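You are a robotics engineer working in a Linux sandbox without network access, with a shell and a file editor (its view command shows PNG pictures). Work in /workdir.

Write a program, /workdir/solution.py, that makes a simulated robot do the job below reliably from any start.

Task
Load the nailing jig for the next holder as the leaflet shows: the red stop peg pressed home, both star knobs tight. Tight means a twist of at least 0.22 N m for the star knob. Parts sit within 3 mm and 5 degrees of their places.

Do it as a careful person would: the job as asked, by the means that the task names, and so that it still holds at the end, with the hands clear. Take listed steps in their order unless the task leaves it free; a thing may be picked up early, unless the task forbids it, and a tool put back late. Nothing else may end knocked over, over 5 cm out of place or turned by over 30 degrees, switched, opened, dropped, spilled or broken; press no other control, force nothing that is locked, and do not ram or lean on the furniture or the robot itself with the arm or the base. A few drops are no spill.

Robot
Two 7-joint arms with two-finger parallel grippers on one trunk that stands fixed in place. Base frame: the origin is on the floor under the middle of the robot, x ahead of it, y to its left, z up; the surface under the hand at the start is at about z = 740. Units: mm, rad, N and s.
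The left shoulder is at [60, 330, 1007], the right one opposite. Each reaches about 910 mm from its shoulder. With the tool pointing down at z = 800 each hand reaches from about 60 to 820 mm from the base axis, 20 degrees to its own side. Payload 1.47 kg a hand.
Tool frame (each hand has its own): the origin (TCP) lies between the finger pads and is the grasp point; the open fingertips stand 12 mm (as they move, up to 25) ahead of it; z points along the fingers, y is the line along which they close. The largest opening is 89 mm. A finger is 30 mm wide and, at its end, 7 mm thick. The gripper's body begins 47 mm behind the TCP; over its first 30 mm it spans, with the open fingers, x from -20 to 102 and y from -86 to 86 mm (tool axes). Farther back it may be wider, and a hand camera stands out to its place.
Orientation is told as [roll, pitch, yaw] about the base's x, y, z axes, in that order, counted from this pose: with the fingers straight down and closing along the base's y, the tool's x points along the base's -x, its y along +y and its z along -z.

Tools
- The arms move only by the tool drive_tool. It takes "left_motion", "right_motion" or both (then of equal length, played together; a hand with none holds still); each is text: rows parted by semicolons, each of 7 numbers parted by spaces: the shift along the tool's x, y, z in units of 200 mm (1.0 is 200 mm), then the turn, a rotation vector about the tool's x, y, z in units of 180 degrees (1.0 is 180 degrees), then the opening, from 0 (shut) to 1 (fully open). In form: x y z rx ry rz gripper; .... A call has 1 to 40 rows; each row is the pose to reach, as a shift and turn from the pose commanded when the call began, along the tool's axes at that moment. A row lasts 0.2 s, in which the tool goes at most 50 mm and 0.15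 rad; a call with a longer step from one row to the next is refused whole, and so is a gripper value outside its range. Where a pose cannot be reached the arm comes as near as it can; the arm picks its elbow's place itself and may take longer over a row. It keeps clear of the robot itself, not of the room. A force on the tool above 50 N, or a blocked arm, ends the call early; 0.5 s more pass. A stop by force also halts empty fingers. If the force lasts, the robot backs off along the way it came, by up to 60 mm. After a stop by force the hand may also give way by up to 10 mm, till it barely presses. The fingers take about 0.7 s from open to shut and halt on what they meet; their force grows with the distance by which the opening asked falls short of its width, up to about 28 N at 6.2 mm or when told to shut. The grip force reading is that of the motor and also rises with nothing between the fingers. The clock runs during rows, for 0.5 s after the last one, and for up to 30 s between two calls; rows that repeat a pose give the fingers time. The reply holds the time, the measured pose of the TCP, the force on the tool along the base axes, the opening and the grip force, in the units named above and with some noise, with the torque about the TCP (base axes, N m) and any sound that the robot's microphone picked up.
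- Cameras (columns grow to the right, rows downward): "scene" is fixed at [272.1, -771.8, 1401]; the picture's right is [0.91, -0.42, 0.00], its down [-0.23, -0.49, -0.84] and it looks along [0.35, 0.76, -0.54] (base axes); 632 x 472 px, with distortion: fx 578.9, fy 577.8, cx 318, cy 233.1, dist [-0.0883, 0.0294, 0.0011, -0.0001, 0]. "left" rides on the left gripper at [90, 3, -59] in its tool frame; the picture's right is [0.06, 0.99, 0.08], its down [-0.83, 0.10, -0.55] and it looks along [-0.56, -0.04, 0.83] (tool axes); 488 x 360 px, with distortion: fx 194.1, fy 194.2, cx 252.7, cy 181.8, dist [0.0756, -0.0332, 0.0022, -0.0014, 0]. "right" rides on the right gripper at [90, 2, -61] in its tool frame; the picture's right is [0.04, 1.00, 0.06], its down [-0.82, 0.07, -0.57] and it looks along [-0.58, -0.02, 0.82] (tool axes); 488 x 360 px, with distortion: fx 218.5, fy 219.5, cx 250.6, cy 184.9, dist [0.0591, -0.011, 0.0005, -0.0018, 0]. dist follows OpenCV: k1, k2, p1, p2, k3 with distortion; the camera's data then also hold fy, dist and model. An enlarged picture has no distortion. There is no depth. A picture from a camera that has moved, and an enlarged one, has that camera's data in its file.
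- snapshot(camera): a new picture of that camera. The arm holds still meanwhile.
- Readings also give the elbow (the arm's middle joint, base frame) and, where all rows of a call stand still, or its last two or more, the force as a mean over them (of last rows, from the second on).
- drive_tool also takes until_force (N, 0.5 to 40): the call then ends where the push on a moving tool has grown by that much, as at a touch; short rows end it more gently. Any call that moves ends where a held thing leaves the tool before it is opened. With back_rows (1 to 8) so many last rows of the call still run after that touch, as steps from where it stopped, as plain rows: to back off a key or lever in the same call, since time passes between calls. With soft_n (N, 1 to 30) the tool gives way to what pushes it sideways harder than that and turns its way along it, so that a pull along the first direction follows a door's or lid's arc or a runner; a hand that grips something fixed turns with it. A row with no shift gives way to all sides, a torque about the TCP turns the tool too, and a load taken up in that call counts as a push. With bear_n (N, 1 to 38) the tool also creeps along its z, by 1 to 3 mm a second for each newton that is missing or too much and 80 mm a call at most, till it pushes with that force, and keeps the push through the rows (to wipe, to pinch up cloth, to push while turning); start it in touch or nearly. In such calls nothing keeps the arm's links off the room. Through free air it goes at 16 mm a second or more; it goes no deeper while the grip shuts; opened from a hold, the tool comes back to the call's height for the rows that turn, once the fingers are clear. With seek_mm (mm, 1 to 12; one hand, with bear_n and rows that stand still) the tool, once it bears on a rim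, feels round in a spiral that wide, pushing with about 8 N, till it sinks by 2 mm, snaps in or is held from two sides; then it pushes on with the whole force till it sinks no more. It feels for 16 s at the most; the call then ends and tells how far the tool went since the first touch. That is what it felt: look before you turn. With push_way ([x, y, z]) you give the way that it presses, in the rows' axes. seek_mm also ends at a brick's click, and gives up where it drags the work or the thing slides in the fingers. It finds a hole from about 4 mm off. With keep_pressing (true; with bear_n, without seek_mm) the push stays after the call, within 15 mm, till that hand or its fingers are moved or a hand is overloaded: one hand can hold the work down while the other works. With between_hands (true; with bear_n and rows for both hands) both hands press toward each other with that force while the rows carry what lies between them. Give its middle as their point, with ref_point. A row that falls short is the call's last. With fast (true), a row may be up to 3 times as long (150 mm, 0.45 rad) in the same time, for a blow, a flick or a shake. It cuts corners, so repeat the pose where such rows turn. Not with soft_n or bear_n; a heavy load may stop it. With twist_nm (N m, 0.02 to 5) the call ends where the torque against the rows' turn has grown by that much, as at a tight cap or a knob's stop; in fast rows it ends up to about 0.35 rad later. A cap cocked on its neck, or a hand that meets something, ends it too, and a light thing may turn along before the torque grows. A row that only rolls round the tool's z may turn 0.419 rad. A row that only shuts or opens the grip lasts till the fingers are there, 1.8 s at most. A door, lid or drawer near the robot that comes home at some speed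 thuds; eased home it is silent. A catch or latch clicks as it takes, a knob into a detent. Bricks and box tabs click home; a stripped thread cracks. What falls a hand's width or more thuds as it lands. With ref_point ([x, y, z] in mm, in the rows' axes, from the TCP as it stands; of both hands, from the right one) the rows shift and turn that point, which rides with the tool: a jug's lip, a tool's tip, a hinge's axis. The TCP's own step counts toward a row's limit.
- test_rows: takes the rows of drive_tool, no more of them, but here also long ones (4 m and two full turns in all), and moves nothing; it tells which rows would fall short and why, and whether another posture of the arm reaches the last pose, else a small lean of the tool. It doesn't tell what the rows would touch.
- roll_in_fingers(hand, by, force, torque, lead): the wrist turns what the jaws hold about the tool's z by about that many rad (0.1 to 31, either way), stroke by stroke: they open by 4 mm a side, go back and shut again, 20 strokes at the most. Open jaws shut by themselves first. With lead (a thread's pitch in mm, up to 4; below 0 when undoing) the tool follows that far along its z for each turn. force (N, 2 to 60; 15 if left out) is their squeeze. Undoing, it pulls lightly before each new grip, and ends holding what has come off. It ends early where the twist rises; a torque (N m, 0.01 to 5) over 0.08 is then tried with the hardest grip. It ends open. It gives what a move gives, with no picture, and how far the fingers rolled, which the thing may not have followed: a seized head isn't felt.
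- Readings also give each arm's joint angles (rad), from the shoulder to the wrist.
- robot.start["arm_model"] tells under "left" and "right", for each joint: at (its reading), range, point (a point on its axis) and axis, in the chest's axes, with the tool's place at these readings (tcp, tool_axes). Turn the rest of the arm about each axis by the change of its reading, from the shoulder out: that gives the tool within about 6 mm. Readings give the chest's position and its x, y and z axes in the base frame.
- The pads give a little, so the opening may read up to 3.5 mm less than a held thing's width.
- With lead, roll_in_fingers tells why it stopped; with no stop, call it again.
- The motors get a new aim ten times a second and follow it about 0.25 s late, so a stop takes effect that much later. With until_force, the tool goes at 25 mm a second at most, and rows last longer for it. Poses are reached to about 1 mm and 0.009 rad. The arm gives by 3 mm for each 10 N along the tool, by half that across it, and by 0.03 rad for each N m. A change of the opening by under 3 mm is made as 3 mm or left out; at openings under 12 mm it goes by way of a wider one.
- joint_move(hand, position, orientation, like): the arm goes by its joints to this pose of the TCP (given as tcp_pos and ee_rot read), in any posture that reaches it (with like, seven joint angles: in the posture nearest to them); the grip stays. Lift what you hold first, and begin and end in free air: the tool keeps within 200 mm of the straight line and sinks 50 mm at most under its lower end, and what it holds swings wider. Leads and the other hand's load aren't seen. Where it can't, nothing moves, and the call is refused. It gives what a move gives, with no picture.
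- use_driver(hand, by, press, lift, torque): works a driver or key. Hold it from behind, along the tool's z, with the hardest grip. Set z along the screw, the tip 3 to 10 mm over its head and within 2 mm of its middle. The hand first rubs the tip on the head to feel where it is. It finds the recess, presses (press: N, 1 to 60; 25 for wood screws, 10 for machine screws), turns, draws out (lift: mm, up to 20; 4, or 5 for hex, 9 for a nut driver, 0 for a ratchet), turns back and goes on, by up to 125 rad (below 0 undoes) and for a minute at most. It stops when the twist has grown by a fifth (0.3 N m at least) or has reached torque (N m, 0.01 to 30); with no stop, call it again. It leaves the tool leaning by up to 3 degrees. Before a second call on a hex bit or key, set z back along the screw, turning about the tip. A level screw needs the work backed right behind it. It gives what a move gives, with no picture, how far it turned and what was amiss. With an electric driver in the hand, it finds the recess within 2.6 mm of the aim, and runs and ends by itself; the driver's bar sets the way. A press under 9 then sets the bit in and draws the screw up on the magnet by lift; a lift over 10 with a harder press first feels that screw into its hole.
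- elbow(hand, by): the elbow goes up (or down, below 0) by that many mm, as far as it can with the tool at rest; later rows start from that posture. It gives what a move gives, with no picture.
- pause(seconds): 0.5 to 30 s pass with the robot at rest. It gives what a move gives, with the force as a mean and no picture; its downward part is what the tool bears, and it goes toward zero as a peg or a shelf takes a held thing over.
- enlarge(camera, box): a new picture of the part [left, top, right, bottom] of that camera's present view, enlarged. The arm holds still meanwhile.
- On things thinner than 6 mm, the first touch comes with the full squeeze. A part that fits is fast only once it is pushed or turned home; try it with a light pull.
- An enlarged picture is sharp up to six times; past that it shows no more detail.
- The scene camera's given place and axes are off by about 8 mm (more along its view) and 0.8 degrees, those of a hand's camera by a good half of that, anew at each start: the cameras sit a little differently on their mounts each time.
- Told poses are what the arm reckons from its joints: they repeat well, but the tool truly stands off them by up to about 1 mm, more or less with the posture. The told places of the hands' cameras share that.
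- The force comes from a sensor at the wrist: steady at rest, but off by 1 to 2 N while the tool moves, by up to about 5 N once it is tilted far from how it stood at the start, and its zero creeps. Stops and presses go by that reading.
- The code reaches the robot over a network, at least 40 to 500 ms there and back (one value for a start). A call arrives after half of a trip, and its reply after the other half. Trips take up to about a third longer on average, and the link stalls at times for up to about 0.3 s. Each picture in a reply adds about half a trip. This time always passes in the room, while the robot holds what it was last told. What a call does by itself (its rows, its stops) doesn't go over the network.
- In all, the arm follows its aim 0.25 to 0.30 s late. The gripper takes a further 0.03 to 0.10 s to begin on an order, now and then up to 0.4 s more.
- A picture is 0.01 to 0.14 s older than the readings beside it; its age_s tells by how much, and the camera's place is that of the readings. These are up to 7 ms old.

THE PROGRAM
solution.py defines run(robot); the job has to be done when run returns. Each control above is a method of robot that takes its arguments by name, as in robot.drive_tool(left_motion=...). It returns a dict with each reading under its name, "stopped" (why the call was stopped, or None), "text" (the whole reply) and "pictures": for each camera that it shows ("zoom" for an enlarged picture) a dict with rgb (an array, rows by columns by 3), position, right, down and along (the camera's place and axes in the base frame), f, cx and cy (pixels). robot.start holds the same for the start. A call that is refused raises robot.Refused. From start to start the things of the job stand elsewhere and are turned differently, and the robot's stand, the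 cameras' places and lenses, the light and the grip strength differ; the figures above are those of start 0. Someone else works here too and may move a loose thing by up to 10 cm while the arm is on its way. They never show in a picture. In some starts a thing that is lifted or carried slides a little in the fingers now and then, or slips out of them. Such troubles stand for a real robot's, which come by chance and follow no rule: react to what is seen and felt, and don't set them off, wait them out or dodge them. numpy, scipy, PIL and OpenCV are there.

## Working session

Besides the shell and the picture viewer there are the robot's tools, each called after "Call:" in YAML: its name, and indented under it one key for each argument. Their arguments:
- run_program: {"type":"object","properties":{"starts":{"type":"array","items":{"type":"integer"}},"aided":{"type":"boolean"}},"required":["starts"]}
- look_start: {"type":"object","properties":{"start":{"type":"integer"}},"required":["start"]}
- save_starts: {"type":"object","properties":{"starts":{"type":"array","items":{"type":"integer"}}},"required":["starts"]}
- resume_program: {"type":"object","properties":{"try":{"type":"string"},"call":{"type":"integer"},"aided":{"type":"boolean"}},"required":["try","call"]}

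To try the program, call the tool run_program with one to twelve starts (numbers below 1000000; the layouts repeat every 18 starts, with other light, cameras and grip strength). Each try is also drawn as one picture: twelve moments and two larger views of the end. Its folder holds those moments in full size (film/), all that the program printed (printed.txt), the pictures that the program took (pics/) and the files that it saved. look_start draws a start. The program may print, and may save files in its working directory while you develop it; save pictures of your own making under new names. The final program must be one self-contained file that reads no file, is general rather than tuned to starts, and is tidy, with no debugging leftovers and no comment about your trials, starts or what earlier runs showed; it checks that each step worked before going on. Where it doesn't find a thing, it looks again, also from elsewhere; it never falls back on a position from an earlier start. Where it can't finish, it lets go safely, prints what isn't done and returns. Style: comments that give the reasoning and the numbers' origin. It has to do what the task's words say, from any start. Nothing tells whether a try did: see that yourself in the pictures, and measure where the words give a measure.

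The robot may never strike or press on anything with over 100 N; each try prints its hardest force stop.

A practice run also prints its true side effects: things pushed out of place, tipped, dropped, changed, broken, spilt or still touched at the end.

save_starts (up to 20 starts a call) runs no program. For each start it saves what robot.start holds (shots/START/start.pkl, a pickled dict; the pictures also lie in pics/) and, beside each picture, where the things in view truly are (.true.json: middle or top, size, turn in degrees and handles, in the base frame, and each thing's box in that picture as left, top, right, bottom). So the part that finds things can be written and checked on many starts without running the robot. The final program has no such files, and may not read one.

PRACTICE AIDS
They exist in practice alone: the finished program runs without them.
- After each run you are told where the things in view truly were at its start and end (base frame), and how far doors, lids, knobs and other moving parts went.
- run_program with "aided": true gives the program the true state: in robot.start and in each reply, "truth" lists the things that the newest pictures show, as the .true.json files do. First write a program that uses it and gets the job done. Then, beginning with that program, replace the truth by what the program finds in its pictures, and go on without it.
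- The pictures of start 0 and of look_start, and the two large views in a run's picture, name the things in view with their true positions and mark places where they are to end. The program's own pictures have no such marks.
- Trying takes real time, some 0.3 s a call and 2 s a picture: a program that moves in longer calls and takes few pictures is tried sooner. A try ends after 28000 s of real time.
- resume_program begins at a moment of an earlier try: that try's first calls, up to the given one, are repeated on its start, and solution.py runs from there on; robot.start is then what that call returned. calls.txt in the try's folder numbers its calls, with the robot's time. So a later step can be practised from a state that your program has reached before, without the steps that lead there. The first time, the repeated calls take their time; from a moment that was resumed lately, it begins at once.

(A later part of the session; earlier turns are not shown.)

```bash
cd /workdir/dev; cat src/p3_vision.py
```

```text
# --------------------------------------------------------------------------
# Seeing. Colours change from start to start, so things are known by their edges alone.
# --------------------------------------------------------------------------
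class Body:
    """A shape at a pose: in the base frame, or in the tool frame of the arm that carries it."""

    def __init__(self, shape, pose, scale=1.0, arm=None):
        self.shape, self.pose, self.scale, self.arm = shape, pose, scale, arm
        self.play = spread(2.5, 2)         # how far off the pose may be when it is next looked at
        self.kind = KINDS.get(shape)
        self.racked = False
        self.stray = False                 # it has fallen or was left lying askew

    def surface(self, spacing):
        return apply(self.pose, self.shape.surface(spacing) * self.scale)

    def matrix(self, view):
        """From the shape's own coordinates to those of the view's camera."""
        if self.arm is view.arm:
            T = inv(view.arm.mount @ view.arm.fix) @ self.pose
        else:
            T = inv(view.camera) @ (view.tools[self.arm] @ self.pose if self.arm else self.pose)
        return T @ np.diag([self.scale] * 3 + [1.0])


class Outlook:
    """What a hand's camera has before it, with the hands as they stand now."""

    def __init__(self, arm, arms):
        self.arm, self.told = arm, arm.tool @ arm.mount
        self.tools = {other: other.tool for other in arms}
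        self.slack = np.eye(4)             # how far the arm truly stood off its told pose
        self.f, self.centre = arm.lens["f"], np.array([arm.lens["cx"], arm.lens["cy"]])
        self.size = np.array(arm.lens["rgb"].shape[1::-1])
        self.fingers = Body(finger_shape(arm.opening), np.eye(4), arm=arm)
        self.screens = [Body(hand_shape(other.opening), np.eye(4), arm=other) for other in arms]
        self.screens += [Body(shape, np.eye(4), arm=other) for other in arms if other is not arm
                         for shape in (finger_shape(other.opening), other.camera)]

    @property
    def camera(self):
        return self.told @ self.slack @ self.arm.fix

    def project(self, q):
        return self.centre + self.f * q[..., :2] / np.maximum(q[..., 2:], 1.0)

    def visible(self, body, others, spacing):
        """The body's edge points that show: in its own frame, the camera's, and the picture's."""
        samples, T = body.shape.samples(spacing), body.matrix(self)
        q = apply(T, samples["point"])
        at = self.project(q)
        along = samples["along"] @ T[:3, :3].T
        along = along[:, :2] - q[:, :2] / np.maximum(q[:, 2:], 1.0) * along[:, 2:]
        shown = np.flatnonzero(
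            faces_us(samples, q @ T[:3, :3]) & (q[:, 2] > 20) & (np.linalg.norm(along, axis=1) > 0.25)
            & np.all((at > 4) & (at < self.size - 5), axis=1))
        cover = dict.fromkeys([body, self.fingers, *others, *self.screens])
        faces = np.concatenate([apply(b.matrix(self), b.shape.triangles()) for b in cover])
        shown = shown[~hidden(q[shown], faces)]
        return samples["point"][shown], q[shown], at[shown], unit(along[shown])


class View(Outlook):
    """An enlarged picture; those have no distortion."""

    def __init__(self, arm, arms, picture):
        super().__init__(arm, arms)
        self.told = camera_pose(picture)
        self.f, self.centre = picture["f"], np.array([picture["cx"], picture["cy"]])
        self.lens = np.array([[self.f, 0, self.centre[0]], [0, self.f, self.centre[1]], [0, 0, 1]])
        self.stand = (arm, *np.round(arm.aim[:3, 3]))    # views from one stand share its slack
        self.rgb = np.asarray(picture["rgb"])
        self.size = np.array(self.rgb.shape[1::-1])
        # The square root evens out contrast and grain between bright and dark parts.
        self.image = cv2.GaussianBlur(np.sqrt(255.0 * (self.rgb.astype(np.float32) + 4)), (0, 0), 0.8)
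        self.grain = float(np.median(np.linalg.norm(self.image[2:] - self.image[:-2], axis=2))) / 2

    def without(self, bodies):
        """The image with these bodies and the hands blanked out."""
        mask = np.zeros(self.image.shape[:2], np.uint8)
        for body in (*bodies, self.fingers, *self.screens):
            faces = apply(body.matrix(self), body.shape.triangles())
            for face in self.project(faces[faces[..., 2].min(1) > 10]):
                cv2.fillConvexPoly(mask, np.round(face).astype(np.int32), 1)
        return np.where(mask[..., None], np.float32(np.nan), self.image)

    def edges_near(self, at, along, reach):
        """Colour steps across each edge point, within reach px: their offsets and strengths 0..1."""
        normal = np.c_[-along[:, 1], along[:, 0]]
        offsets = np.arange(-reach - 2.0, reach + 2.5)
        profile = 0.0
        for aside in (-2, 0, 2):
            grid = ((at + aside * along)[:, None] + offsets[:, None] * normal[:, None]).astype(np.float32)
            profile += cv2.remap(self.image, grid, None, cv2.INTER_CUBIC, borderMode=cv2.BORDER_REPLICATE)
        slope = np.linalg.norm(profile[:, 2:] - profile[:, :-2], axis=2) / 6
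        before, peak, after = slope[:, :-2], slope[:, 1:-1], slope[:, 2:]
        strength = np.clip((peak - 1.2 * self.grain) / (4 * self.grain + 4), 0, 1)
        strength *= (peak > before) & (peak >= after)
        place = offsets[2:-2] + 0.5 * (before - after) / np.minimum(before - 2 * peak + after, -1e-6)
        return normal, place, strength


def faces_us(samples, rays):
    """An edge shows if one of its faces does; on a rounded surface, if just one does."""
    front = np.einsum("nkj,nj->nk", samples["normals"], rays) < 0
    return np.where(samples["smooth"], front[:, 0] != front[:, 1], front.any(1))


def hidden(points, faces):
    """Which points (camera frame) lie more than 0.8 mm behind one of the triangles."""
    normal = np.cross(faces[:, 1] - faces[:, 0], faces[:, 2] - faces[:, 0])
    faces = faces[(normal * faces[:, 0]).sum(1) < -1e-3]
    if not len(faces) or not len(points):
        return np.zeros(len(points), bool)
    solve = np.linalg.inv(faces.transpose(0, 2, 1)).astype(np.float32)
    a, b, c = (points.astype(np.float32) @ solve[:, i].T for i in range(3))
    behind = a + b + c > 1 + 0.8 / np.linalg.norm(points, axis=1, keepdims=True)
    return ((a >= 0) & (b >= 0) & (c >= 0) & behind).any(1)


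def gliding(body, normal, mm, degrees):
    """The spread of a body that may slide on a plane and turn on it: on the table, between pads."""
    across = np.abs(normal @ body.pose[:3, :3]) > 0.7
    return spread(np.where(across, 0.7, mm), np.where(across, degrees, 0.6))


def fit(views, free, others=(), reaches=(3, 2, 1.2, 0.8), calibrate=False, spacing=1.5):
    """Move the free bodies {body: spread} until their edges lie on those of the pictures.

    Others only hide them. Reaches tell, round by round, how many mm away an edge is looked for.
    The first view's told pose counts as true. With calibrate, the first body's scale and the
    cameras' places on the hands are fitted too, helped by the fingers, whose place is known.
    """
    bodies, arms = list(free), list(dict.fromkeys(view.arm for view in views))
    stands = {}
    for view in views:
        stands.setdefault(view.stand, []).append(view)
    stands = list(stands.values())
    # Told poses are good to about 0.5 mm; the camera's mount to 5 mm (more along its view)
    # and 0.5 degrees.
    prior = np.concatenate([free[body] for body in bodies]
                           + [spread(0.5, 0.08) if k else spread(1e-4, 1e-5) for k in range(len(stands))]
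                           + [part * (1.0 if calibrate else 1e-5)
                              for part in [spread([5, 5, 10], 0.5)] * len(arms) + [np.array([0.05])]])
    mounts = 6 * (len(bodies) + len(stands))
    total = np.zeros(len(prior))
    for reach in reaches:
        rows, places, strengths = [], [], []
        for k, stand in enumerate(stands):
            for view in stand:
                for i, body in enumerate(bodies + [view.fingers] * calibrate):
                    own, q, at, along = view.visible(body, [*bodies, *others], spacing)
                    if len(q) < 4:
                        continue
                    mm = np.median(q[:, 2]) / view.f
                    normal, place, strength = view.edges_near(at, along, int(max(3, reach / mm + 1)))
                    # How far an edge moves across itself, in mm, when its point moves.
                    pull = np.c_[normal, -(normal * q[:, :2]).sum(1) / q[:, 2]] * view.f * mm / q[:, 2:]
                    by_camera = -np.c_[pull, np.cross(q, pull)]
                    J = np.zeros((len(q), len(prior)))
                    J[:, mounts + 6 * arms.index(view.arm):][:, :6] = by_camera
                    if body.arm is not view.arm:
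                        J[:, 6 * (len(bodies) + k):][:, :6] = by_camera
                    if i < len(bodies):
                        pull = pull @ body.matrix(view)[:3, :3]
                        J[:, 6 * i:][:, :6] = np.c_[pull / body.scale, np.cross(own, pull)]
                        J[:, -1] = (pull * own).sum(1) * (i == 0)
                    best = np.argsort(-strength * np.exp(-0.5 * (place * mm / reach) ** 2), axis=1)[:, :3]
                    rows.append(J)
                    places.append(np.take_along_axis(place, best, 1) * mm)
                    strengths.append(np.take_along_axis(strength, best, 1))
        if not rows:
            return
        J, places, strengths = (np.concatenate(v) for v in (rows, places, strengths))
        step, every = np.zeros(len(prior)), np.arange(len(J))
        for width in np.geomspace(reach / 2, reach / 5, 6):
            # Each point takes its likeliest edge; far ones count less as the width shrinks.
            misses = places - (J @ step)[:, None]
            weights = strengths / (1 + (misses / width) ** 2) ** 2
            pick = weights.argmax(1)
            weight = weights[every, pick] * spacing / (15 * width ** 2)   # 15 mm of edge err alike
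            step += np.linalg.solve((J.T * weight) @ J + np.diag(prior ** -2.0),
                                    J.T @ (weight * misses[every, pick]) - (total + step) / prior ** 2)
        total += step
        for i, body in enumerate(bodies):
            body.pose = body.pose @ step_of(step[6 * i:])
        for k, stand in enumerate(stands):
            for view in stand:
                view.slack = view.slack @ step_of(step[6 * (len(bodies) + k):])
        if calibrate:
            bodies[0].scale *= 1 + step[-1]
            for k, arm in enumerate(arms):
                arm.fix = arm.fix @ step_of(step[mounts + 6 * k:])


def support(views, body, others=(), spacing=1.5):
    """How well the pictures bear a body out, 0..1: the edge strength found on its edges, less
    what is found beside them, as on any grained surface."""
    found, count = 0.0, 0
    for view in views:
        _, q, at, along = view.visible(body, others, spacing)
        if len(q):
            near = np.maximum(0.35 * view.f / q[:, 2:], 0.8)
            _, place, strength = view.edges_near(at, along, int(4 * near.max() + 1))
            on = (strength * (np.abs(place) < near)).max(1)
            beside = (strength * (np.abs(np.abs(place) - 3.5 * near) < near / 2)).max(1)
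            found, count = found + np.sum(on - 0.5 * beside), count + len(q)
    return found / (count + 20.0 / spacing)      # a mere 20 mm of edge prove little


def edge_field(image):
    """Per pixel a complex number: twice the direction of the colour step, its strength 0..1."""
    gx, gy = (np.nan_to_num(cv2.Sobel(image, -1, *d) / 8) for d in ((1, 0), (0, 1)))
    double = ((gx * gx - gy * gy).sum(2) + 2j * (gx * gy).sum(2)).astype(np.complex64)
    size = np.sqrt(np.abs(double))
    return double / (size * (size + 3.0) + 1e-6)


def agreement(field, heading):
    """Strength times cos^8 of the angle to an edge of this heading (rad), less its mean."""
    size = np.abs(field) + 1e-6
    cosine = (field * np.exp(-2j * np.asarray(heading)).astype(np.complex64)).real / size
    return size * ((0.5 - 0.5 * cosine) ** 4 - 0.27)


def grid(ranges, cell):
    """All shifts along x, y, z within +- ranges, about cell mm apart."""
    axes = [np.linspace(-r, r, 2 * int(round(r / c)) + 1) for r, c in zip(ranges, np.ones(3) * cell)]
    poses = np.tile(np.eye(4), (np.prod([len(a) for a in axes]), 1, 1))
    poses[:, :3, 3] = np.stack(np.meshgrid(*axes), -1).reshape(-1, 3)
    return poses


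def scan(views, body, moves, others=(), cell=1.5, count=3):
    """The best few of many poses body.pose @ move, by the edges that they meet."""
    scores = np.zeros(len(moves))
    for view in views:
        own, q, _, along = view.visible(body, others, 2.0)
        if len(q) < 4:
            continue
        thin = slice(None, None, len(q) // 150 + 1)
        shrink = min(1.0, np.median(q[:, 2]) / view.f / (0.7 * cell))
        field = edge_field(cv2.resize(view.image, None, fx=shrink, fy=shrink, interpolation=cv2.INTER_AREA))
        T = body.matrix(view) @ np.diag([1 / body.scale] * 3 + [1.0]) @ moves
        q = (own[thin] * body.scale) @ T[:, :3, :3].transpose(0, 2, 1) + T[:, None, :3, 3]
        at = np.floor((view.project(q) + 0.5) * shrink).astype(int)
        inside = np.all((at >= 0) & (at < field.shape[::-1]), axis=2)
        met = field[at[..., 1] * inside, at[..., 0] * inside] * inside
        scores += agreement(met, np.arctan2(along[thin, 1], along[thin, 0])).sum(1) * thin.step
    corners = body.shape.corners() @ moves[:, :3, :3].transpose(0, 2, 1) + moves[:, None, :3, 3]
    found = []
    for _ in range(count):
        best = scores.argmax()
        found.append(body.pose @ moves[best])
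        scores[np.abs(corners - corners[best]).max((1, 2)) < 1.7 * cell] = -np.inf
    return found


def choose(views, body, poses, uncertain, others=(), reaches=(3, 2, 1.2, 0.8)):
    """Fit the body from each of these poses and keep the one borne out best; gives its support.
    The first is the likeliest: another has to be clearly better."""
    results = []
    for pose, move in product(poses, [np.eye(4)] + body.shape.rivals):
        body.pose = pose @ scaled(move, body.scale)
        for view in views:
            view.slack = np.eye(4)
        fit(views, {body: uncertain}, others, reaches)
        results.append((support(views, body, others), body.pose, [view.slack for view in views]))
    best, body.pose, slacks = max(results, key=lambda result: result[0] + 0.03 * (result is results[0]))
    for view, slack in zip(views, slacks):
        view.slack = slack
    return best


def search(view, body, yaws, low, high, count, known=()):
    """The best count places for a body that lies as it does, anywhere between two corners (x, y).

    The edges that it shows from above are slid over top views of the picture, one top view for
    each height, and score where they meet edges of the same direction.
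    """
    cell, bins = 2.0, 12
    rest = body.pose @ np.diag([body.scale] * 3 + [1.0])
    rest[:2, 3] = 0.0
    samples = body.shape.samples(2.0)
    points, along = apply(rest, samples["point"]), unit(samples["along"] @ rest[:3, :3].T)
    eye = np.array([0.0, 0.0, rest[2, 3] + 400.0])
    shown = np.flatnonzero(faces_us(samples, (points - eye) @ rest[:3, :3]) & (np.abs(along[:, 2]) < 0.3))
    shown = shown[~hidden(points[shown] - eye, apply(rest, body.shape.triangles()) - eye)]
    shown = shown[::len(shown) // 200 + 1]
    points, along = points[shown], along[shown]
    rim = int(np.linalg.norm(points[:, :2], axis=1).max() / cell) + 2
    nx, ny = ((np.asarray(high) - low) / cell).astype(int) + 1
    spots = np.array([points[:, :2] @ turn(EZ, yaw)[:2, :2].T for yaw in yaws]) / cell
    spots = np.round(spots).astype(int) + rim
    headings = np.degrees(np.arctan2(along[:, 1], along[:, 0])) + np.asarray(yaws)[:, None]
    headings = np.round(headings * bins / 180).astype(int) % bins
    heights = np.round(points[:, 2] / 3)
    image = view.without(known)
    # Short edges count as much as long ones, or any long straight line would score well.
    lengthwise = np.abs(along[:, 0]) > np.abs(along[:, 1])
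    weights = np.where(lengthwise, 0.5 / max(lengthwise.sum(), 1), 0.5 / max((~lengthwise).sum(), 1))
    scores = np.zeros((len(yaws), ny, nx), np.float32)
    for height in np.unique(heights):
        layer = np.flatnonzero(heights == height)
        corner = np.r_[np.asarray(low) - rim * cell, points[layer, 2].mean(), 1.0]
        warp = view.lens @ (inv(view.camera) @ np.c_[[cell, 0, 0, 0], [0, cell, 0, 0], corner])[:3]
        top = cv2.warpPerspective(image, warp, (nx + 2 * rim, ny + 2 * rim), borderValue=[np.nan] * 3,
                                  flags=cv2.INTER_LINEAR | cv2.WARP_INVERSE_MAP)
        field = edge_field(top)
        answers = [agreement(field, np.pi * k / bins) for k in range(bins)]
        for score, spot, heading in zip(scores, spots[:, layer], headings[:, layer]):
            for (x, y), k, weight in zip(spot, heading, weights[layer]):
                cv2.scaleAdd(answers[k][y:y + ny, x:x + nx], weight, score, score)
    found = []
    for _ in range(count):
        k, y, x = np.unravel_index(scores.argmax(), scores.shape)
        pose = turn(EZ, yaws[k]) @ body.pose
        pose[:2, 3] = np.asarray(low) + cell * np.array([x, y])
        found.append((scores[k, y, x], pose))
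        alike = np.abs(wrap(np.asarray(yaws) - yaws[k])) < 40
        scores[alike, max(y - 5, 0):y + 6, max(x - 5, 0):x + 6] = -np.inf
    return found


def relief(views, heights):
    """Points in space on the first view's edges. The other views, taken from beside it, are laid
    over it by way of one level plane after another: at a point's own height they all agree."""
    def window(image):
        return cv2.GaussianBlur(cv2.transform(image * image, np.ones((1, 3))), (9, 9), 1.8)[rows, columns]
    first, eye = views[0], views[0].camera[:3, 3]
    rays = first.camera[:3, :3] @ np.linalg.inv(first.lens)
    rows, columns = np.nonzero(cv2.Canny(cv2.convertScaleAbs(first.image), 8 * first.grain + 4,
                                         12 * first.grain + 10, L2gradient=True))
    own, *details = [view.without([]) - cv2.GaussianBlur(view.image, (0, 0), 3) for view in views]
    misfit = np.zeros((len(heights), len(rows)))
    for (layer, height), (view, detail) in product(zip(misfit, heights), zip(views[1:], details)):
        plane = np.outer(eye - view.camera[:3, 3], EZ) + (height - eye[2]) * np.eye(3)
        laid = cv2.warpPerspective(detail, view.lens @ view.camera[:3, :3].T @ plane @ rays, own.shape[1::-1],
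                                   flags=cv2.INTER_LINEAR | cv2.WARP_INVERSE_MAP, borderValue=[np.nan] * 3)
        # 0 for equal patches, 1 for unrelated ones; capped, as one view may have the point hidden.
        layer += np.fmin(window(own - laid) / (window(own) + window(laid)), 0.5) / len(details)
    least, height = misfit.min(0), heights[misfit.argmin(0)]
    rival = np.where(np.abs(heights[:, None] - height) > 8, misfit, 1.0).min(0)
    rays = np.c_[columns, rows, np.ones(len(rows))] @ rays.T
    points = eye + rays * ((height - eye[2]) / rays[:, 2])[:, None]
    return points[(least < 0.2) & (rival > least + 0.08)]


def clumps(points, radius, count):
    """The fullest few balls of this radius; points with hardly a neighbour are noise."""
    def crowd(radius):
        return cKDTree(points).query_ball_point(points, radius, return_length=True)
    points = points[crowd(5) > 5]
    for _ in range(count):
        if len(points) < 25:
            return
        inside = np.linalg.norm(points - points[crowd(0.7 * radius).argmax()], axis=1) < 1.6 * radius
        if inside.sum() >= 25:
            yield points[inside]
        points = points[~inside]


def matches(points, body, floor, count):
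    """The best few poses above the floor that lay the body's surface through these points: from
    many turns of it, each point is drawn again and again to the nearest spot of the surface."""
    surface = body.shape.surface(1.5) * body.scale
    tree, points = cKDTree(surface), points[::len(points) // 120 + 1]
    turns = Rotation.random(200, 0).as_matrix()
    origins = points.mean(0) - turns @ surface.mean(0)
    # The points were seen from above: they tell where its top is, not its middle.
    origins[:, 2] = np.percentile(points[:, 2], 97) - (turns[:, 2] @ surface[::11].T).max(1)
    for width in np.geomspace(15, 1.5, 50):
        distances, nearest = tree.query((points - origins[:, None]) @ turns, eps=0.2)
        weights = 1 / (1 + (distances / width) ** 2) ** 2
        shares = (weights / weights.sum(1, keepdims=True))[..., None]
        seen, own = (shares * points).sum(1), (shares * surface[nearest]).sum(1)
        U, _, V = np.linalg.svd((shares * (points - seen[:, None])).transpose(0, 2, 1) @ surface[nearest])
        U[..., 2] *= np.linalg.det(U @ V)[:, None]
        turns = U @ V
        origins = seen - np.einsum("nij,nj->ni", turns, own)
    found = []
    for k in np.argsort(-weights.sum(1)):
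        pose = frame(*turns[k].T, origins[k])
        spots = apply(pose, surface[::23])
        if (len(found) < count and spots[:, 2].min() > floor - 5
                and all(tree.query(apply(inv(other), spots))[0].max() > 4 for other in found)):
            found.append(pose)
    return found
```

```bash
cd /workdir/dev; cat src/p4_arm.py src/p5_plan.py
```

```text
# --------------------------------------------------------------------------
# The arms
# --------------------------------------------------------------------------
DOWN = np.diag([-1.0, 1.0, -1.0, 1.0])     # the tool at roll = pitch = yaw = 0
WIDEST = 88.8                              # what the opening reads when fully open
OVER_ALL = 135.0                           # the studs, the tallest things, end 115 mm over the table


class Trouble(Exception):
    """A step did not work out; the job then looks at how things are and tries again."""


def pointing_down(x, y, z, yaw):
    return shift(x, y, z) @ turn(EZ, yaw) @ DOWN


def camera_pose(picture):
    axes = Rotation.from_matrix(np.c_[picture["right"], picture["down"], picture["along"]])
    return frame(*axes.as_matrix().T, picture["position"])


class Arm:
    """One arm, its gripper and its camera; readings is shared and always the newest."""

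    def __init__(self, robot, readings, side):
        self.robot, self.readings, self.side = robot, readings, side
        self.sign = 1 if side == "left" else -1
        self.model = readings["arm_model"][side]
        self.chest = frame(*np.array(readings["chest axes"]), readings["chest position"])
        self.shoulder = apply(self.chest, self.model["point"][0])
        self.asked = WIDEST
        self.load = self.grip = None       # the body in the fingers, and how it was taken
        self.fix = np.eye(4)               # the true camera in the frame of the told one
        self.lens = self.call("snapshot", camera=side)["pictures"][side]
        self.mount = inv(self.tool) @ camera_pose(self.lens)
        self.camera = camera_shape(*self.mount[:3, 3])
        self.aim = self.tool               # the pose last commanded, as far as it is known

    def call(self, name, **arguments):
        reply = getattr(self.robot, name)(**arguments)
        self.readings.update(reply)
        if self.load and name != "pause" and (self.opening < 3 or "left the tool" in reply["text"]):
            raise Trouble("it has slipped out of the fingers")
        return reply

    def read(self, name):
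        return np.array(self.readings[self.side + "_" + name], float)

    @property
    def tool(self):
        rotation = Rotation.from_euler("xyz", self.read("ee_rot")).as_matrix()
        return frame(*rotation.T, self.read("tcp_pos")) @ DOWN

    @property
    def opening(self):
        return float(self.read("opening"))

    def true_grip(self):
        """The grip as the load now sits in it, rather than as it was meant."""
        return self.grip._replace(tool=inv(self.load.pose))

    def outline(self, opening):
        """Points on the fingers, and on the rest of the hand, in the tool frame."""
        opening = round(2 * opening) / 2
        return (finger_shape(opening).surface(2.5),
                np.r_[hand_shape(opening).surface(6.0), self.camera.surface(6.0)])

    def chain(self, joints):
        """The tool's pose and a point and the direction of each joint's axis."""
        T, points, axes = self.chest, [], []
        for q, at, point, axis in zip(joints, *(self.model[k] for k in ("at", "point", "axis"))):
            point, axis = np.array(point), unit(np.array(axis))
            points.append(apply(T, point))
            axes.append(T[:3, :3] @ axis)
            T = T @ shift(*point) @ turn(axis, np.degrees(q - at)) @ shift(*-point)
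        return T @ frame(*self.model["tool_axes"], self.model["tcp"]), np.array(points), np.array(axes)

    def posture(self, goal):
        """The plain posture at this pose, or None: joint 3 at zero, so that the elbow stays over
        the line from shoulder to wrist. Left to itself the elbow drifts out toward the wall."""
        hub = apply(goal, [0.0, 0.0, -250.0]) - self.shoulder
        if np.linalg.norm(hub) > 800:
            return None
        bearing = np.arctan2(hub[1], hub[0])
        # Start from the tool pointing down, and lean it over to the goal in a few steps.
        lean = np.cross(-EZ, goal[:3, 2])
        lean = unit(lean) * np.radians(angle(-EZ, goal[:3, 2]))
        upright = step_of(np.r_[0, 0, 0, -lean]) @ goal
        roll = wrap(self.sign * (yaw_of(upright @ DOWN) - np.degrees(bearing)) - 180.0)
        joints = np.array([-self.sign * bearing, 0.3, 0.0, 1.5, 0.0, 1.3, np.radians(roll)])
        for share in np.minimum(np.arange(40) / 12.0, 1.0):
            aim = step_of(np.r_[0, 0, 0, lean * share]) @ upright
            aim[:3, 3] = self.shoulder + hub + 250.0 * aim[:3, 2]
            tool, points, axes = self.chain(joints)
            error = np.r_[(aim - tool)[:3, 3] / 300.0, six_of(aim @ inv(tool))[3:]]
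            if share == 1.0 and np.linalg.norm(error) < 1e-3:
                joints[6] = np.radians(wrap(np.degrees(joints[6])))
                low, high = np.array(self.model["range"]).T
                return joints if np.all((joints > low + 0.1) & (joints < high - 0.1)) else None
            J = np.r_[np.cross(axes, tool[:3, 3] - points).T / 300.0, axes.T]
            J[:, 2] = 0.0
            step = J.T @ np.linalg.solve(J @ J.T + 1e-4 * np.eye(6), error)
            joints += step * min(1.0, 0.3 / np.abs(step).max())
        return None

    def drawn_in(self, tool, most):
        """The pose, drawn toward the shoulder by up to most mm if it is out of reach; or None."""
        inward = unit((self.shoulder - tool[:3, 3]) * (1, 1, 0))
        poses = (shift(*inward * distance) @ tool for distance in range(0, most + 1, 4))
        return next((pose for pose in poses if self.posture(pose) is not None), None)

    def drive(self, poses, **stops):
        """Rows count from the commanded pose, which is not told. It is reckoned along, and drawn
        a little toward the measured pose, which strays from it by some 0.5 mm at each move."""
        back, grip = inv(self.aim), np.clip(self.asked / WIDEST, 0.0, 1.0)
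        steps = [six_of(back @ pose) / np.repeat([200.0, np.pi], 3) for pose in poses]
        rows = ";".join(" ".join("%.5f" % v for v in (*step, grip)) for step in steps)
        reply = self.call("drive_tool", **{self.side + "_motion": rows}, **stops)
        lost = reply["stopped"] or differ(poses[-1], self.tool, 2.5, 1.5)
        self.aim = self.tool if lost else poses[-1] @ step_of(0.25 * six_of(inv(poses[-1]) @ self.tool))
        return reply

    def go(self, goal, speed=30.0, **stops):
        """Go straight, at most speed mm a row, gently at both ends; False if the arm was stopped."""
        six = six_of(inv(self.aim) @ goal)
        # The sine profile's longest step is pi / 2 of the mean; a row may turn by 0.15 rad.
        count = np.pi / 2 * max(np.linalg.norm(six[:3]) / speed, np.linalg.norm(six[3:]) / 0.12)
        count = int(np.clip(np.ceil(count), 1, 40))
        shares = 0.5 - 0.5 * np.cos(np.arange(1, count + 1) * np.pi / count)
        return not self.drive([self.aim @ step_of(six * share) for share in shares], **stops)["stopped"]

    def feel(self, goal, force, speed=1.5):
        """Creep straight on; True at a touch. The arm stops 0.25 s late, which at 1.5 mm a row
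        is 2 mm or 6 N more."""
        six = six_of(inv(self.aim) @ goal)
        count = int(np.clip(np.ceil(np.linalg.norm(six[:3]) / speed), 1, 40))
        path = [self.aim @ step_of(six * k / count) for k in range(1, count + 1)]
        return bool(self.drive(path, until_force=force)["stopped"])

    def swing(self, goal, splits=3):
        """Go by the joints, through free air, into the plain posture at the goal."""
        joints = self.posture(goal)
        if joints is None:
            raise Trouble("a pose is out of the %s arm's reach" % self.side)
        angles = Rotation.from_matrix((goal @ DOWN)[:3, :3]).as_euler("xyz")
        try:
            reply = self.call("joint_move", hand=self.side, position=goal[:3, 3].tolist(),
                              orientation=angles.tolist(), like=joints.tolist())
        except self.robot.Refused as refusal:
            if not splits:
                raise Trouble("the %s arm was refused: %s" % (self.side, refusal))
            # A long way may be refused where its halves are not.
            self.swing(self.chain((self.read("joint angles") + joints) / 2)[0], splits - 1)
            return self.swing(goal, splits - 1)
        self.aim = self.tool if reply["stopped"] else goal
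        if reply["stopped"]:
            raise Trouble("the %s arm was stopped: %s" % (self.side, reply["stopped"]))

    def rest_force(self):
        """The force as a mean over rows that stand still."""
        self.drive([self.aim] * 3)
        return self.read("ft_force")

    def open_to(self, opening):
        self.asked = min(opening, WIDEST)
        self.drive([self.aim] * 2)

    def boxes(self, points, margin, count):
        """Up to count boxes of the picture that show these points and margin mm around them."""
        lens, size = self.lens, np.array(self.lens["rgb"].shape[1::-1])
        q = apply(inv(self.tool @ self.mount @ self.fix), points).reshape(-1, 3)
        depth = np.maximum(q[:, 2:], 20.0)
        at, rim = np.array([lens["cx"], lens["cy"]]) + lens["f"] * q[:, :2] / depth, lens["f"] * margin / depth
        low, high = np.clip(at - rim, 0, size), np.clip(at + rim, 0, size)

        def share(group):
            return (high[group].max(0) - low[group].min(0)) / size
        groups = [np.arange(len(at))]
        # Halve the largest box again and again; a picture is sharp up to six times.
        while len(groups) < count and share(groups[-1]).max() > 0.2:
            group = groups.pop()
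            along = at[group, share(group).argmax()]
            first = along <= (along.min() + along.max()) / 2
            groups = sorted(groups + [g for g in (group[first], group[~first]) if len(g)],
                            key=lambda g: share(g).max())
            if first.all():
                break
        for group in groups:
            half = size / 2 * np.clip(share(group).max(), 1 / 6, 1.0)
            middle = np.clip((low[group].min(0) + high[group].max(0)) / 2, half, size - half)
            yield [int(round(v)) for v in (*(middle - half), *(middle + half))]


# --------------------------------------------------------------------------
# The leaflet, and ways to bring a part to its seat
# --------------------------------------------------------------------------
def side_seat(side):
    return side_frame(side) @ shift(-0.4, side * 4.2, 45.42) @ turn(EY, -SIDE_TAPER) @ UPRIGHT


# Seats are in the jig's frame. From hover mm above its seat, clear of what guides it, a part goes
# down by touch, until the force; it is in if it stops at most short mm above the seat.
Part = namedtuple("Part", "name kind seat hover force short")
GUIDE_LEVEL = SIDE_TOP + SLAT_THICK + 1.2  # the slats' edges are not quite level
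PARTS = [
    Part("core", "core", np.eye(4), 42, 10, 2.5),
    Part("far side slat", "side", side_seat(1), 38, 5, 2.5),
    Part("near side slat", "side", side_seat(-1), 38, 5, 2.5),
    Part("face slat", "face", shift(0, 0, SIDE_TOP + SLAT_THICK / 2 + 0.4), 20, 5, 2.5),
    Part("stop peg", "peg", shift(*PEG_HOLE, 0), 17, 8, 9.0),
    Part("nail guide", "guide", shift(0, 0, GUIDE_LEVEL), 18, 6, 2.5),
    Part("left knob", "knob", shift(-STUD_X, 0, GUIDE_LEVEL + GUIDE_THICK), 13, 4, 9.5),
    Part("right knob", "knob", shift(STUD_X, 0, GUIDE_LEVEL + GUIDE_THICK), 13, 4, 9.5),
]

# The turns that leave a part looking the same.
TURNS = {
    "core": [np.eye(4)], "guide": [np.eye(4)],
    "side": [np.eye(4), turn(EX, 180)], "face": [np.eye(4), turn(EX, 180)],
    "knob": [turn(EZ, yaw) for yaw in range(0, 360, 60)],
    "peg": [turn(EZ, yaw) for yaw in range(0, 360, 30)],
}

STEEPEST = 62.0                            # a hand tilted further would lie on the table
Grip = namedtuple("Grip", "cost tool width")       # the tool's pose in the part's frame
Way = namedtuple("Way", "arm grip pose opening")   # the part's pose, and the opening to come and go


def back(tool, distance):
    return tool @ shift(0, 0, -distance)


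def pinches(kind, s):
    """Where the fingertips may stand on a part of scale s: (cost, place, width).

    The place's z points to the hand, and the fingers close along its y. Deep pinches near the
    middle cost least; the dear ones serve a part that has fallen over.
    """
    below, flank = turn(EX, 180), turn(EX, -90)

    def across(half, taper, x):
        """A tapered part meets the pads at their edge, 14.6 mm from their middle."""
        return 2 * (half * s - np.tan(np.radians(taper)) * (x - 14.6))

    if kind in ("core", "guide"):
        base, length, width = (CORE_BODY, 80.8, CORE_HANDLE) if kind == "core" else (GUIDE_THICK, 48, GUIDE_HANDLE)
        for up in (3.5, 6, 8.5, 11):
            yield 3 + up / 5, shift(0, 0, base * s + up) @ turn(EZ, 90), length * s
            for x in (0, -18, 18) if kind == "core" else (0,):
                yield up / 5 + abs(x) / 12, shift(x, 0, base * s + up), width * s
    if kind == "core":
        for x in (-42, 0, 42):
            yield 4, below @ shift(x, 0, -20), across(33.43, TAPER, x)
            for side in (-1, 1):
                ledge = shift(x, side * (33.43 * s - 13), CORE_BODY * s / 2) @ turn(EX, -side * 90)
                yield 4, turn(EZ, -side * TAPER) @ ledge, CORE_BODY * s
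    if kind == "guide":
        for x in (25, 45):
            yield 4 + x / 25, below @ shift(x, 0, -9), across(41.5, TAPER, x)
    if kind in ("side", "face"):
        half, taper = (SIDE_HALF, SIDE_TAPER) if kind == "side" else (FACE_HALF, TAPER)
        for x in (0, -22, 22, -48, 48):
            for depth in (22, 17, 12):
                place = turn(EZ, -taper) @ shift(x, half * s - depth, 0) @ flank
                yield abs(x) / 25 + (22 - depth) / 8, place, SLAT_THICK * s
        for x in (0, 10, 14, 18, 22, -45, 45, 64):
            width = across(half, taper, x)
            for cost, beyond in ((0, 2), (1, -1.5)):
                place = shift(x, 0, -SLAT_THICK * s / 2 - beyond)
                yield cost + (x / 28) ** 2 + max(0, width - 81) / 1.5, place, width
    if kind == "peg":
        yield 0, shift(0, 0, (PEG_TOP - 24) * s), PEG_HEAD * s
        yield 4, shift(0, 0, 22 * s) @ turn(EY, 90) @ shift(0, 0, -8), 18.1 * s
    if kind == "knob":
        for yaw, width in ((0, 35.5), (-10, 37), (10, 37), (-20, 37.8), (20, 37.8), (30, 38)):
            for x, up in ((0, 4), (-5, 4), (5, 4), (0, 9.5)):
                yield abs(yaw) / 6 + abs(x) / 4 + (up - 4) / 2, turn(EZ, yaw) @ shift(x, 0, up), width * s
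        yield 4, below @ shift(0, 0, -3.6), 18 * s


@lru_cache(maxsize=None)
def grips_on(kind, scale):
    """Each pinch with the camera to either side and the wrist leaning in the pads' plane: that
    gains reach, and lets two hands hold one part. A knob is to be turned, so it is held straight."""
    leans = (0,) if kind == "knob" else (0, -10, 10, -20, 20, -30, 30, 45, 60)
    return [Grip(cost, back(alike @ place @ turn(EZ, side) @ DOWN @ turn(EY, lean), tip_ahead(width)), width)
            for cost, place, width in pinches(kind, scale) if width < WIDEST - 4
            for alike in TURNS[kind] for side in (0, 180) for lean in leans]


def tilt_of(tool):
    return angle(tool[:3, 2], -EZ)


def strain(arm, tool):
    """What speaks against a pose: a tilted tool, a stretched arm, and a wrist far from the roll
    that has the camera on the robot's side and most of a turn to the right left."""
    x, y, _ = back(tool, 250)[:3, 3] - arm.shoulder
    roll = wrap(yaw_of(tool @ DOWN) - np.degrees(np.arctan2(y, x)) + 45)
    tilt = tilt_of(tool) / 22
    return tilt + tilt ** 2 + max(0.0, np.hypot(x, y) - 600) / 70 + abs(roll) / 180


class Obstacles:
    """Points, and planes as poses whose z points into the free side."""

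    def __init__(self, points, planes=()):
        self.tree, self.planes = cKDTree(points, balanced_tree=False), planes

    def miss(self, points, gap):
        if any(((points - plane[:3, 3]) @ plane[:3, 2]).min() < gap - 0.5 for plane in self.planes):
            return False
        near = points[np.all((points > self.tree.mins - gap) & (points < self.tree.maxes + gap), axis=1)]
        return not len(near) or self.tree.query(near, distance_upper_bound=gap)[0].min() >= gap

    def let_by(self, arm, tool, opening, gaps=(1.5, 5.0)):
        """The fingers' shape is known well, that of the rest of the hand only roughly."""
        return all(self.miss(apply(tool, points), gap) for points, gap in zip(arm.outline(opening), gaps))


class Ways:
    """How the hands can take a part and bring it to its seat, among the things that stand about."""

    def __init__(self, arms, part, jig, room, table, whim):
        self.arms, self.room, self.table = arms, room, table
        self.own = Obstacles(SHAPES[part.kind].surface(1.0) * jig.scale)
        self.seats = [jig.pose @ scaled(part.seat, jig.scale) @ alike for alike in TURNS[part.kind]]
        lowest = apply(part.seat, SHAPES[part.kind].corners())[:, 2].min()
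        self.rise = max(part.hover, (STUD_TOP - lowest) * jig.scale + 6)     # clear of the studs
        # Whim shuffles grips of about equal cost, so that a new try may go another way.
        self.grips = [grip._replace(cost=grip.cost + whim()) for grip in grips_on(part.kind, jig.scale)]
        self.best_grips = {}

    def access(self, arm, grip, pose):
        """The way to hold the part at this pose, if the open hand can get there along its fingers
        and the shut one can go straight up."""
        tool = pose @ grip.tool
        if (tilt_of(tool) > STEEPEST or arm.posture(raised(tool, 42)) is None
                or not all(self.room.let_by(arm, raised(tool, h), grip.width) for h in (0, 15, 30, 50, 80))):
            return None
        opening = self.opening(arm, grip, lambda tool, opening: self.room.let_by(arm, pose @ tool, opening))
        if opening and all(arm.posture(p) is not None for p in (back(tool, 40), tool)):
            return Way(arm, grip, pose, opening)
        return None

    def opening(self, arm, grip, lets_by):
        """The widest opening that passes. Shutting fingers also move ahead, into the part."""
        def passes(tool, opening):
            return lets_by(tool, opening) and (holds_it or self.own.let_by(arm, tool, opening))
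        holds_it = arm.load and grip is arm.grip
        if passes(grip.tool, min(grip.width + 6, WIDEST)):
            for opening in np.minimum(grip.width + np.array([24, 16, 10]), WIDEST):
                if all(passes(back(grip.tool, distance), opening) for distance in (0, 12, 25, 45)):
                    return opening
        return None

    def seat_cost(self, arm, grip):
        return min((strain(arm, seat @ grip.tool) for seat in self.seats
                    if tilt_of(seat @ grip.tool) < STEEPEST), default=np.inf)

    def placing(self, arm, grip):
        seats = sorted(self.seats, key=lambda seat: strain(arm, seat @ grip.tool))
        for way in filter(None, (self.access(arm, grip, seat) for seat in seats)):
            if arm.drawn_in(raised(way.pose @ grip.tool, self.rise), 12) is not None:
                return way
        return None

    def last_grips(self, arm):
        """The best few grips with which this arm can seat the part, and what they cost."""
        if arm not in self.best_grips:
            costs = [(grip.cost + self.seat_cost(arm, grip), grip) for grip in self.grips]
            costs = sorted((option for option in costs if option[0] < np.inf), key=FIRST)
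            self.best_grips[arm] = list(islice((option for option in costs if self.placing(arm, option[1])), 60))
        return self.best_grips[arm]

    def passing(self, giver, held, limit=np.inf):
        """The cheapest way, below the limit, in which the other hand can take the part over in
        the air and then seat it: (cost, way)."""
        taker = self.arms[giver is self.arms[0]]
        hand = Obstacles(apply(held.tool, np.concatenate(giver.outline(held.width))))
        # Two arms disagree by up to 3 mm, and the part may slide: a narrow gap costs extra.
        options = [(cost + extra + (angle(held.tool[:3, 2], grip.tool[:3, 2]) / 70) ** 2, gap, grip)
                   for cost, grip in self.last_grips(taker) for extra, gap in ((0, 16.0), (5, 4.0))]
        for cost, gap, grip in sorted(options, key=FIRST):
            opening = cost < limit and self.opening(
                taker, grip, lambda tool, opening: hand.let_by(taker, tool, opening, (gap, gap + 6)))
            pose = self.meeting(giver, held, taker, grip) if opening else None
            if pose is not None:
                return cost, Way(taker, grip, pose, opening)
        return np.inf, None

    def meeting(self, giver, held, taker, grip):
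        """A pose of the part between the arms at which each hand comes from its own side."""
        options = []
        for tilt, bearing, roll in product(range(0, 90, 11), (0, -30, 30), range(0, 360, 15)):
            giving = turn(EZ, bearing) @ turn(EX, -giver.sign * tilt) @ pointing_down(0, 0, 0, roll)
            taking = giving @ inv(held.tool) @ grip.tool
            if taking[2, 2] < 0.05 and taking[1, 2] * taker.sign < 0.05:
                cost = tilt ** 2 + tilt_of(taking) ** 2 + (40 * taking[0, 2]) ** 2 + bearing ** 2
                options.append((cost, giving @ inv(held.tool)))
        points = np.r_[self.own.tree.data, apply(held.tool, np.concatenate(giver.outline(held.width))),
                       apply(grip.tool, np.concatenate(taker.outline(WIDEST)))]
        for _, pose in sorted(options, key=FIRST)[:25]:
            pose[:3, 3] = 540.0, 0.0, 0.0
            pose = raised(pose, self.table + OVER_ALL - apply(pose, points)[:, 2].min())
            if all(arm.posture(back(pose @ tool, d)) is not None
                   for arm, tool in ((giver, held.tool), (taker, grip.tool)) for d in (0, 110)):
                return pose
        return None

    def first_grips(self, pose):
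        return sorted(((grip.cost + strain(arm, pose @ grip.tool), arm, grip) for arm in self.arms
                       for grip in self.grips if tilt_of(pose @ grip.tool) < STEEPEST), key=FIRST)

    def straight(self, pose):
        """The cheapest way to take the part with a grip that can also seat it: (cost, way)."""
        options = [(cost + self.seat_cost(arm, grip), arm, grip) for cost, arm, grip in self.first_grips(pose)]
        for cost, arm, grip in sorted(options, key=FIRST):
            way = cost < np.inf and self.access(arm, grip, pose)
            if way and self.placing(arm, grip):
                return cost, way
        return np.inf, None

    def roundabout(self, pose):
        """The same by way of the other hand. Failing that, any way to take the part, so that it
        can be put down where it is easier to get at."""
        least, best = np.inf, None
        ways = ((cost, self.access(arm, grip, pose)) for cost, arm, grip in self.first_grips(pose))
        for cost, way in islice((option for option in ways if option[1]), 60):
            total = cost + self.passing(way.arm, way.grip, least - cost)[0]
            if best is None or total < least:
                least, best = total, way
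        return least, best
```

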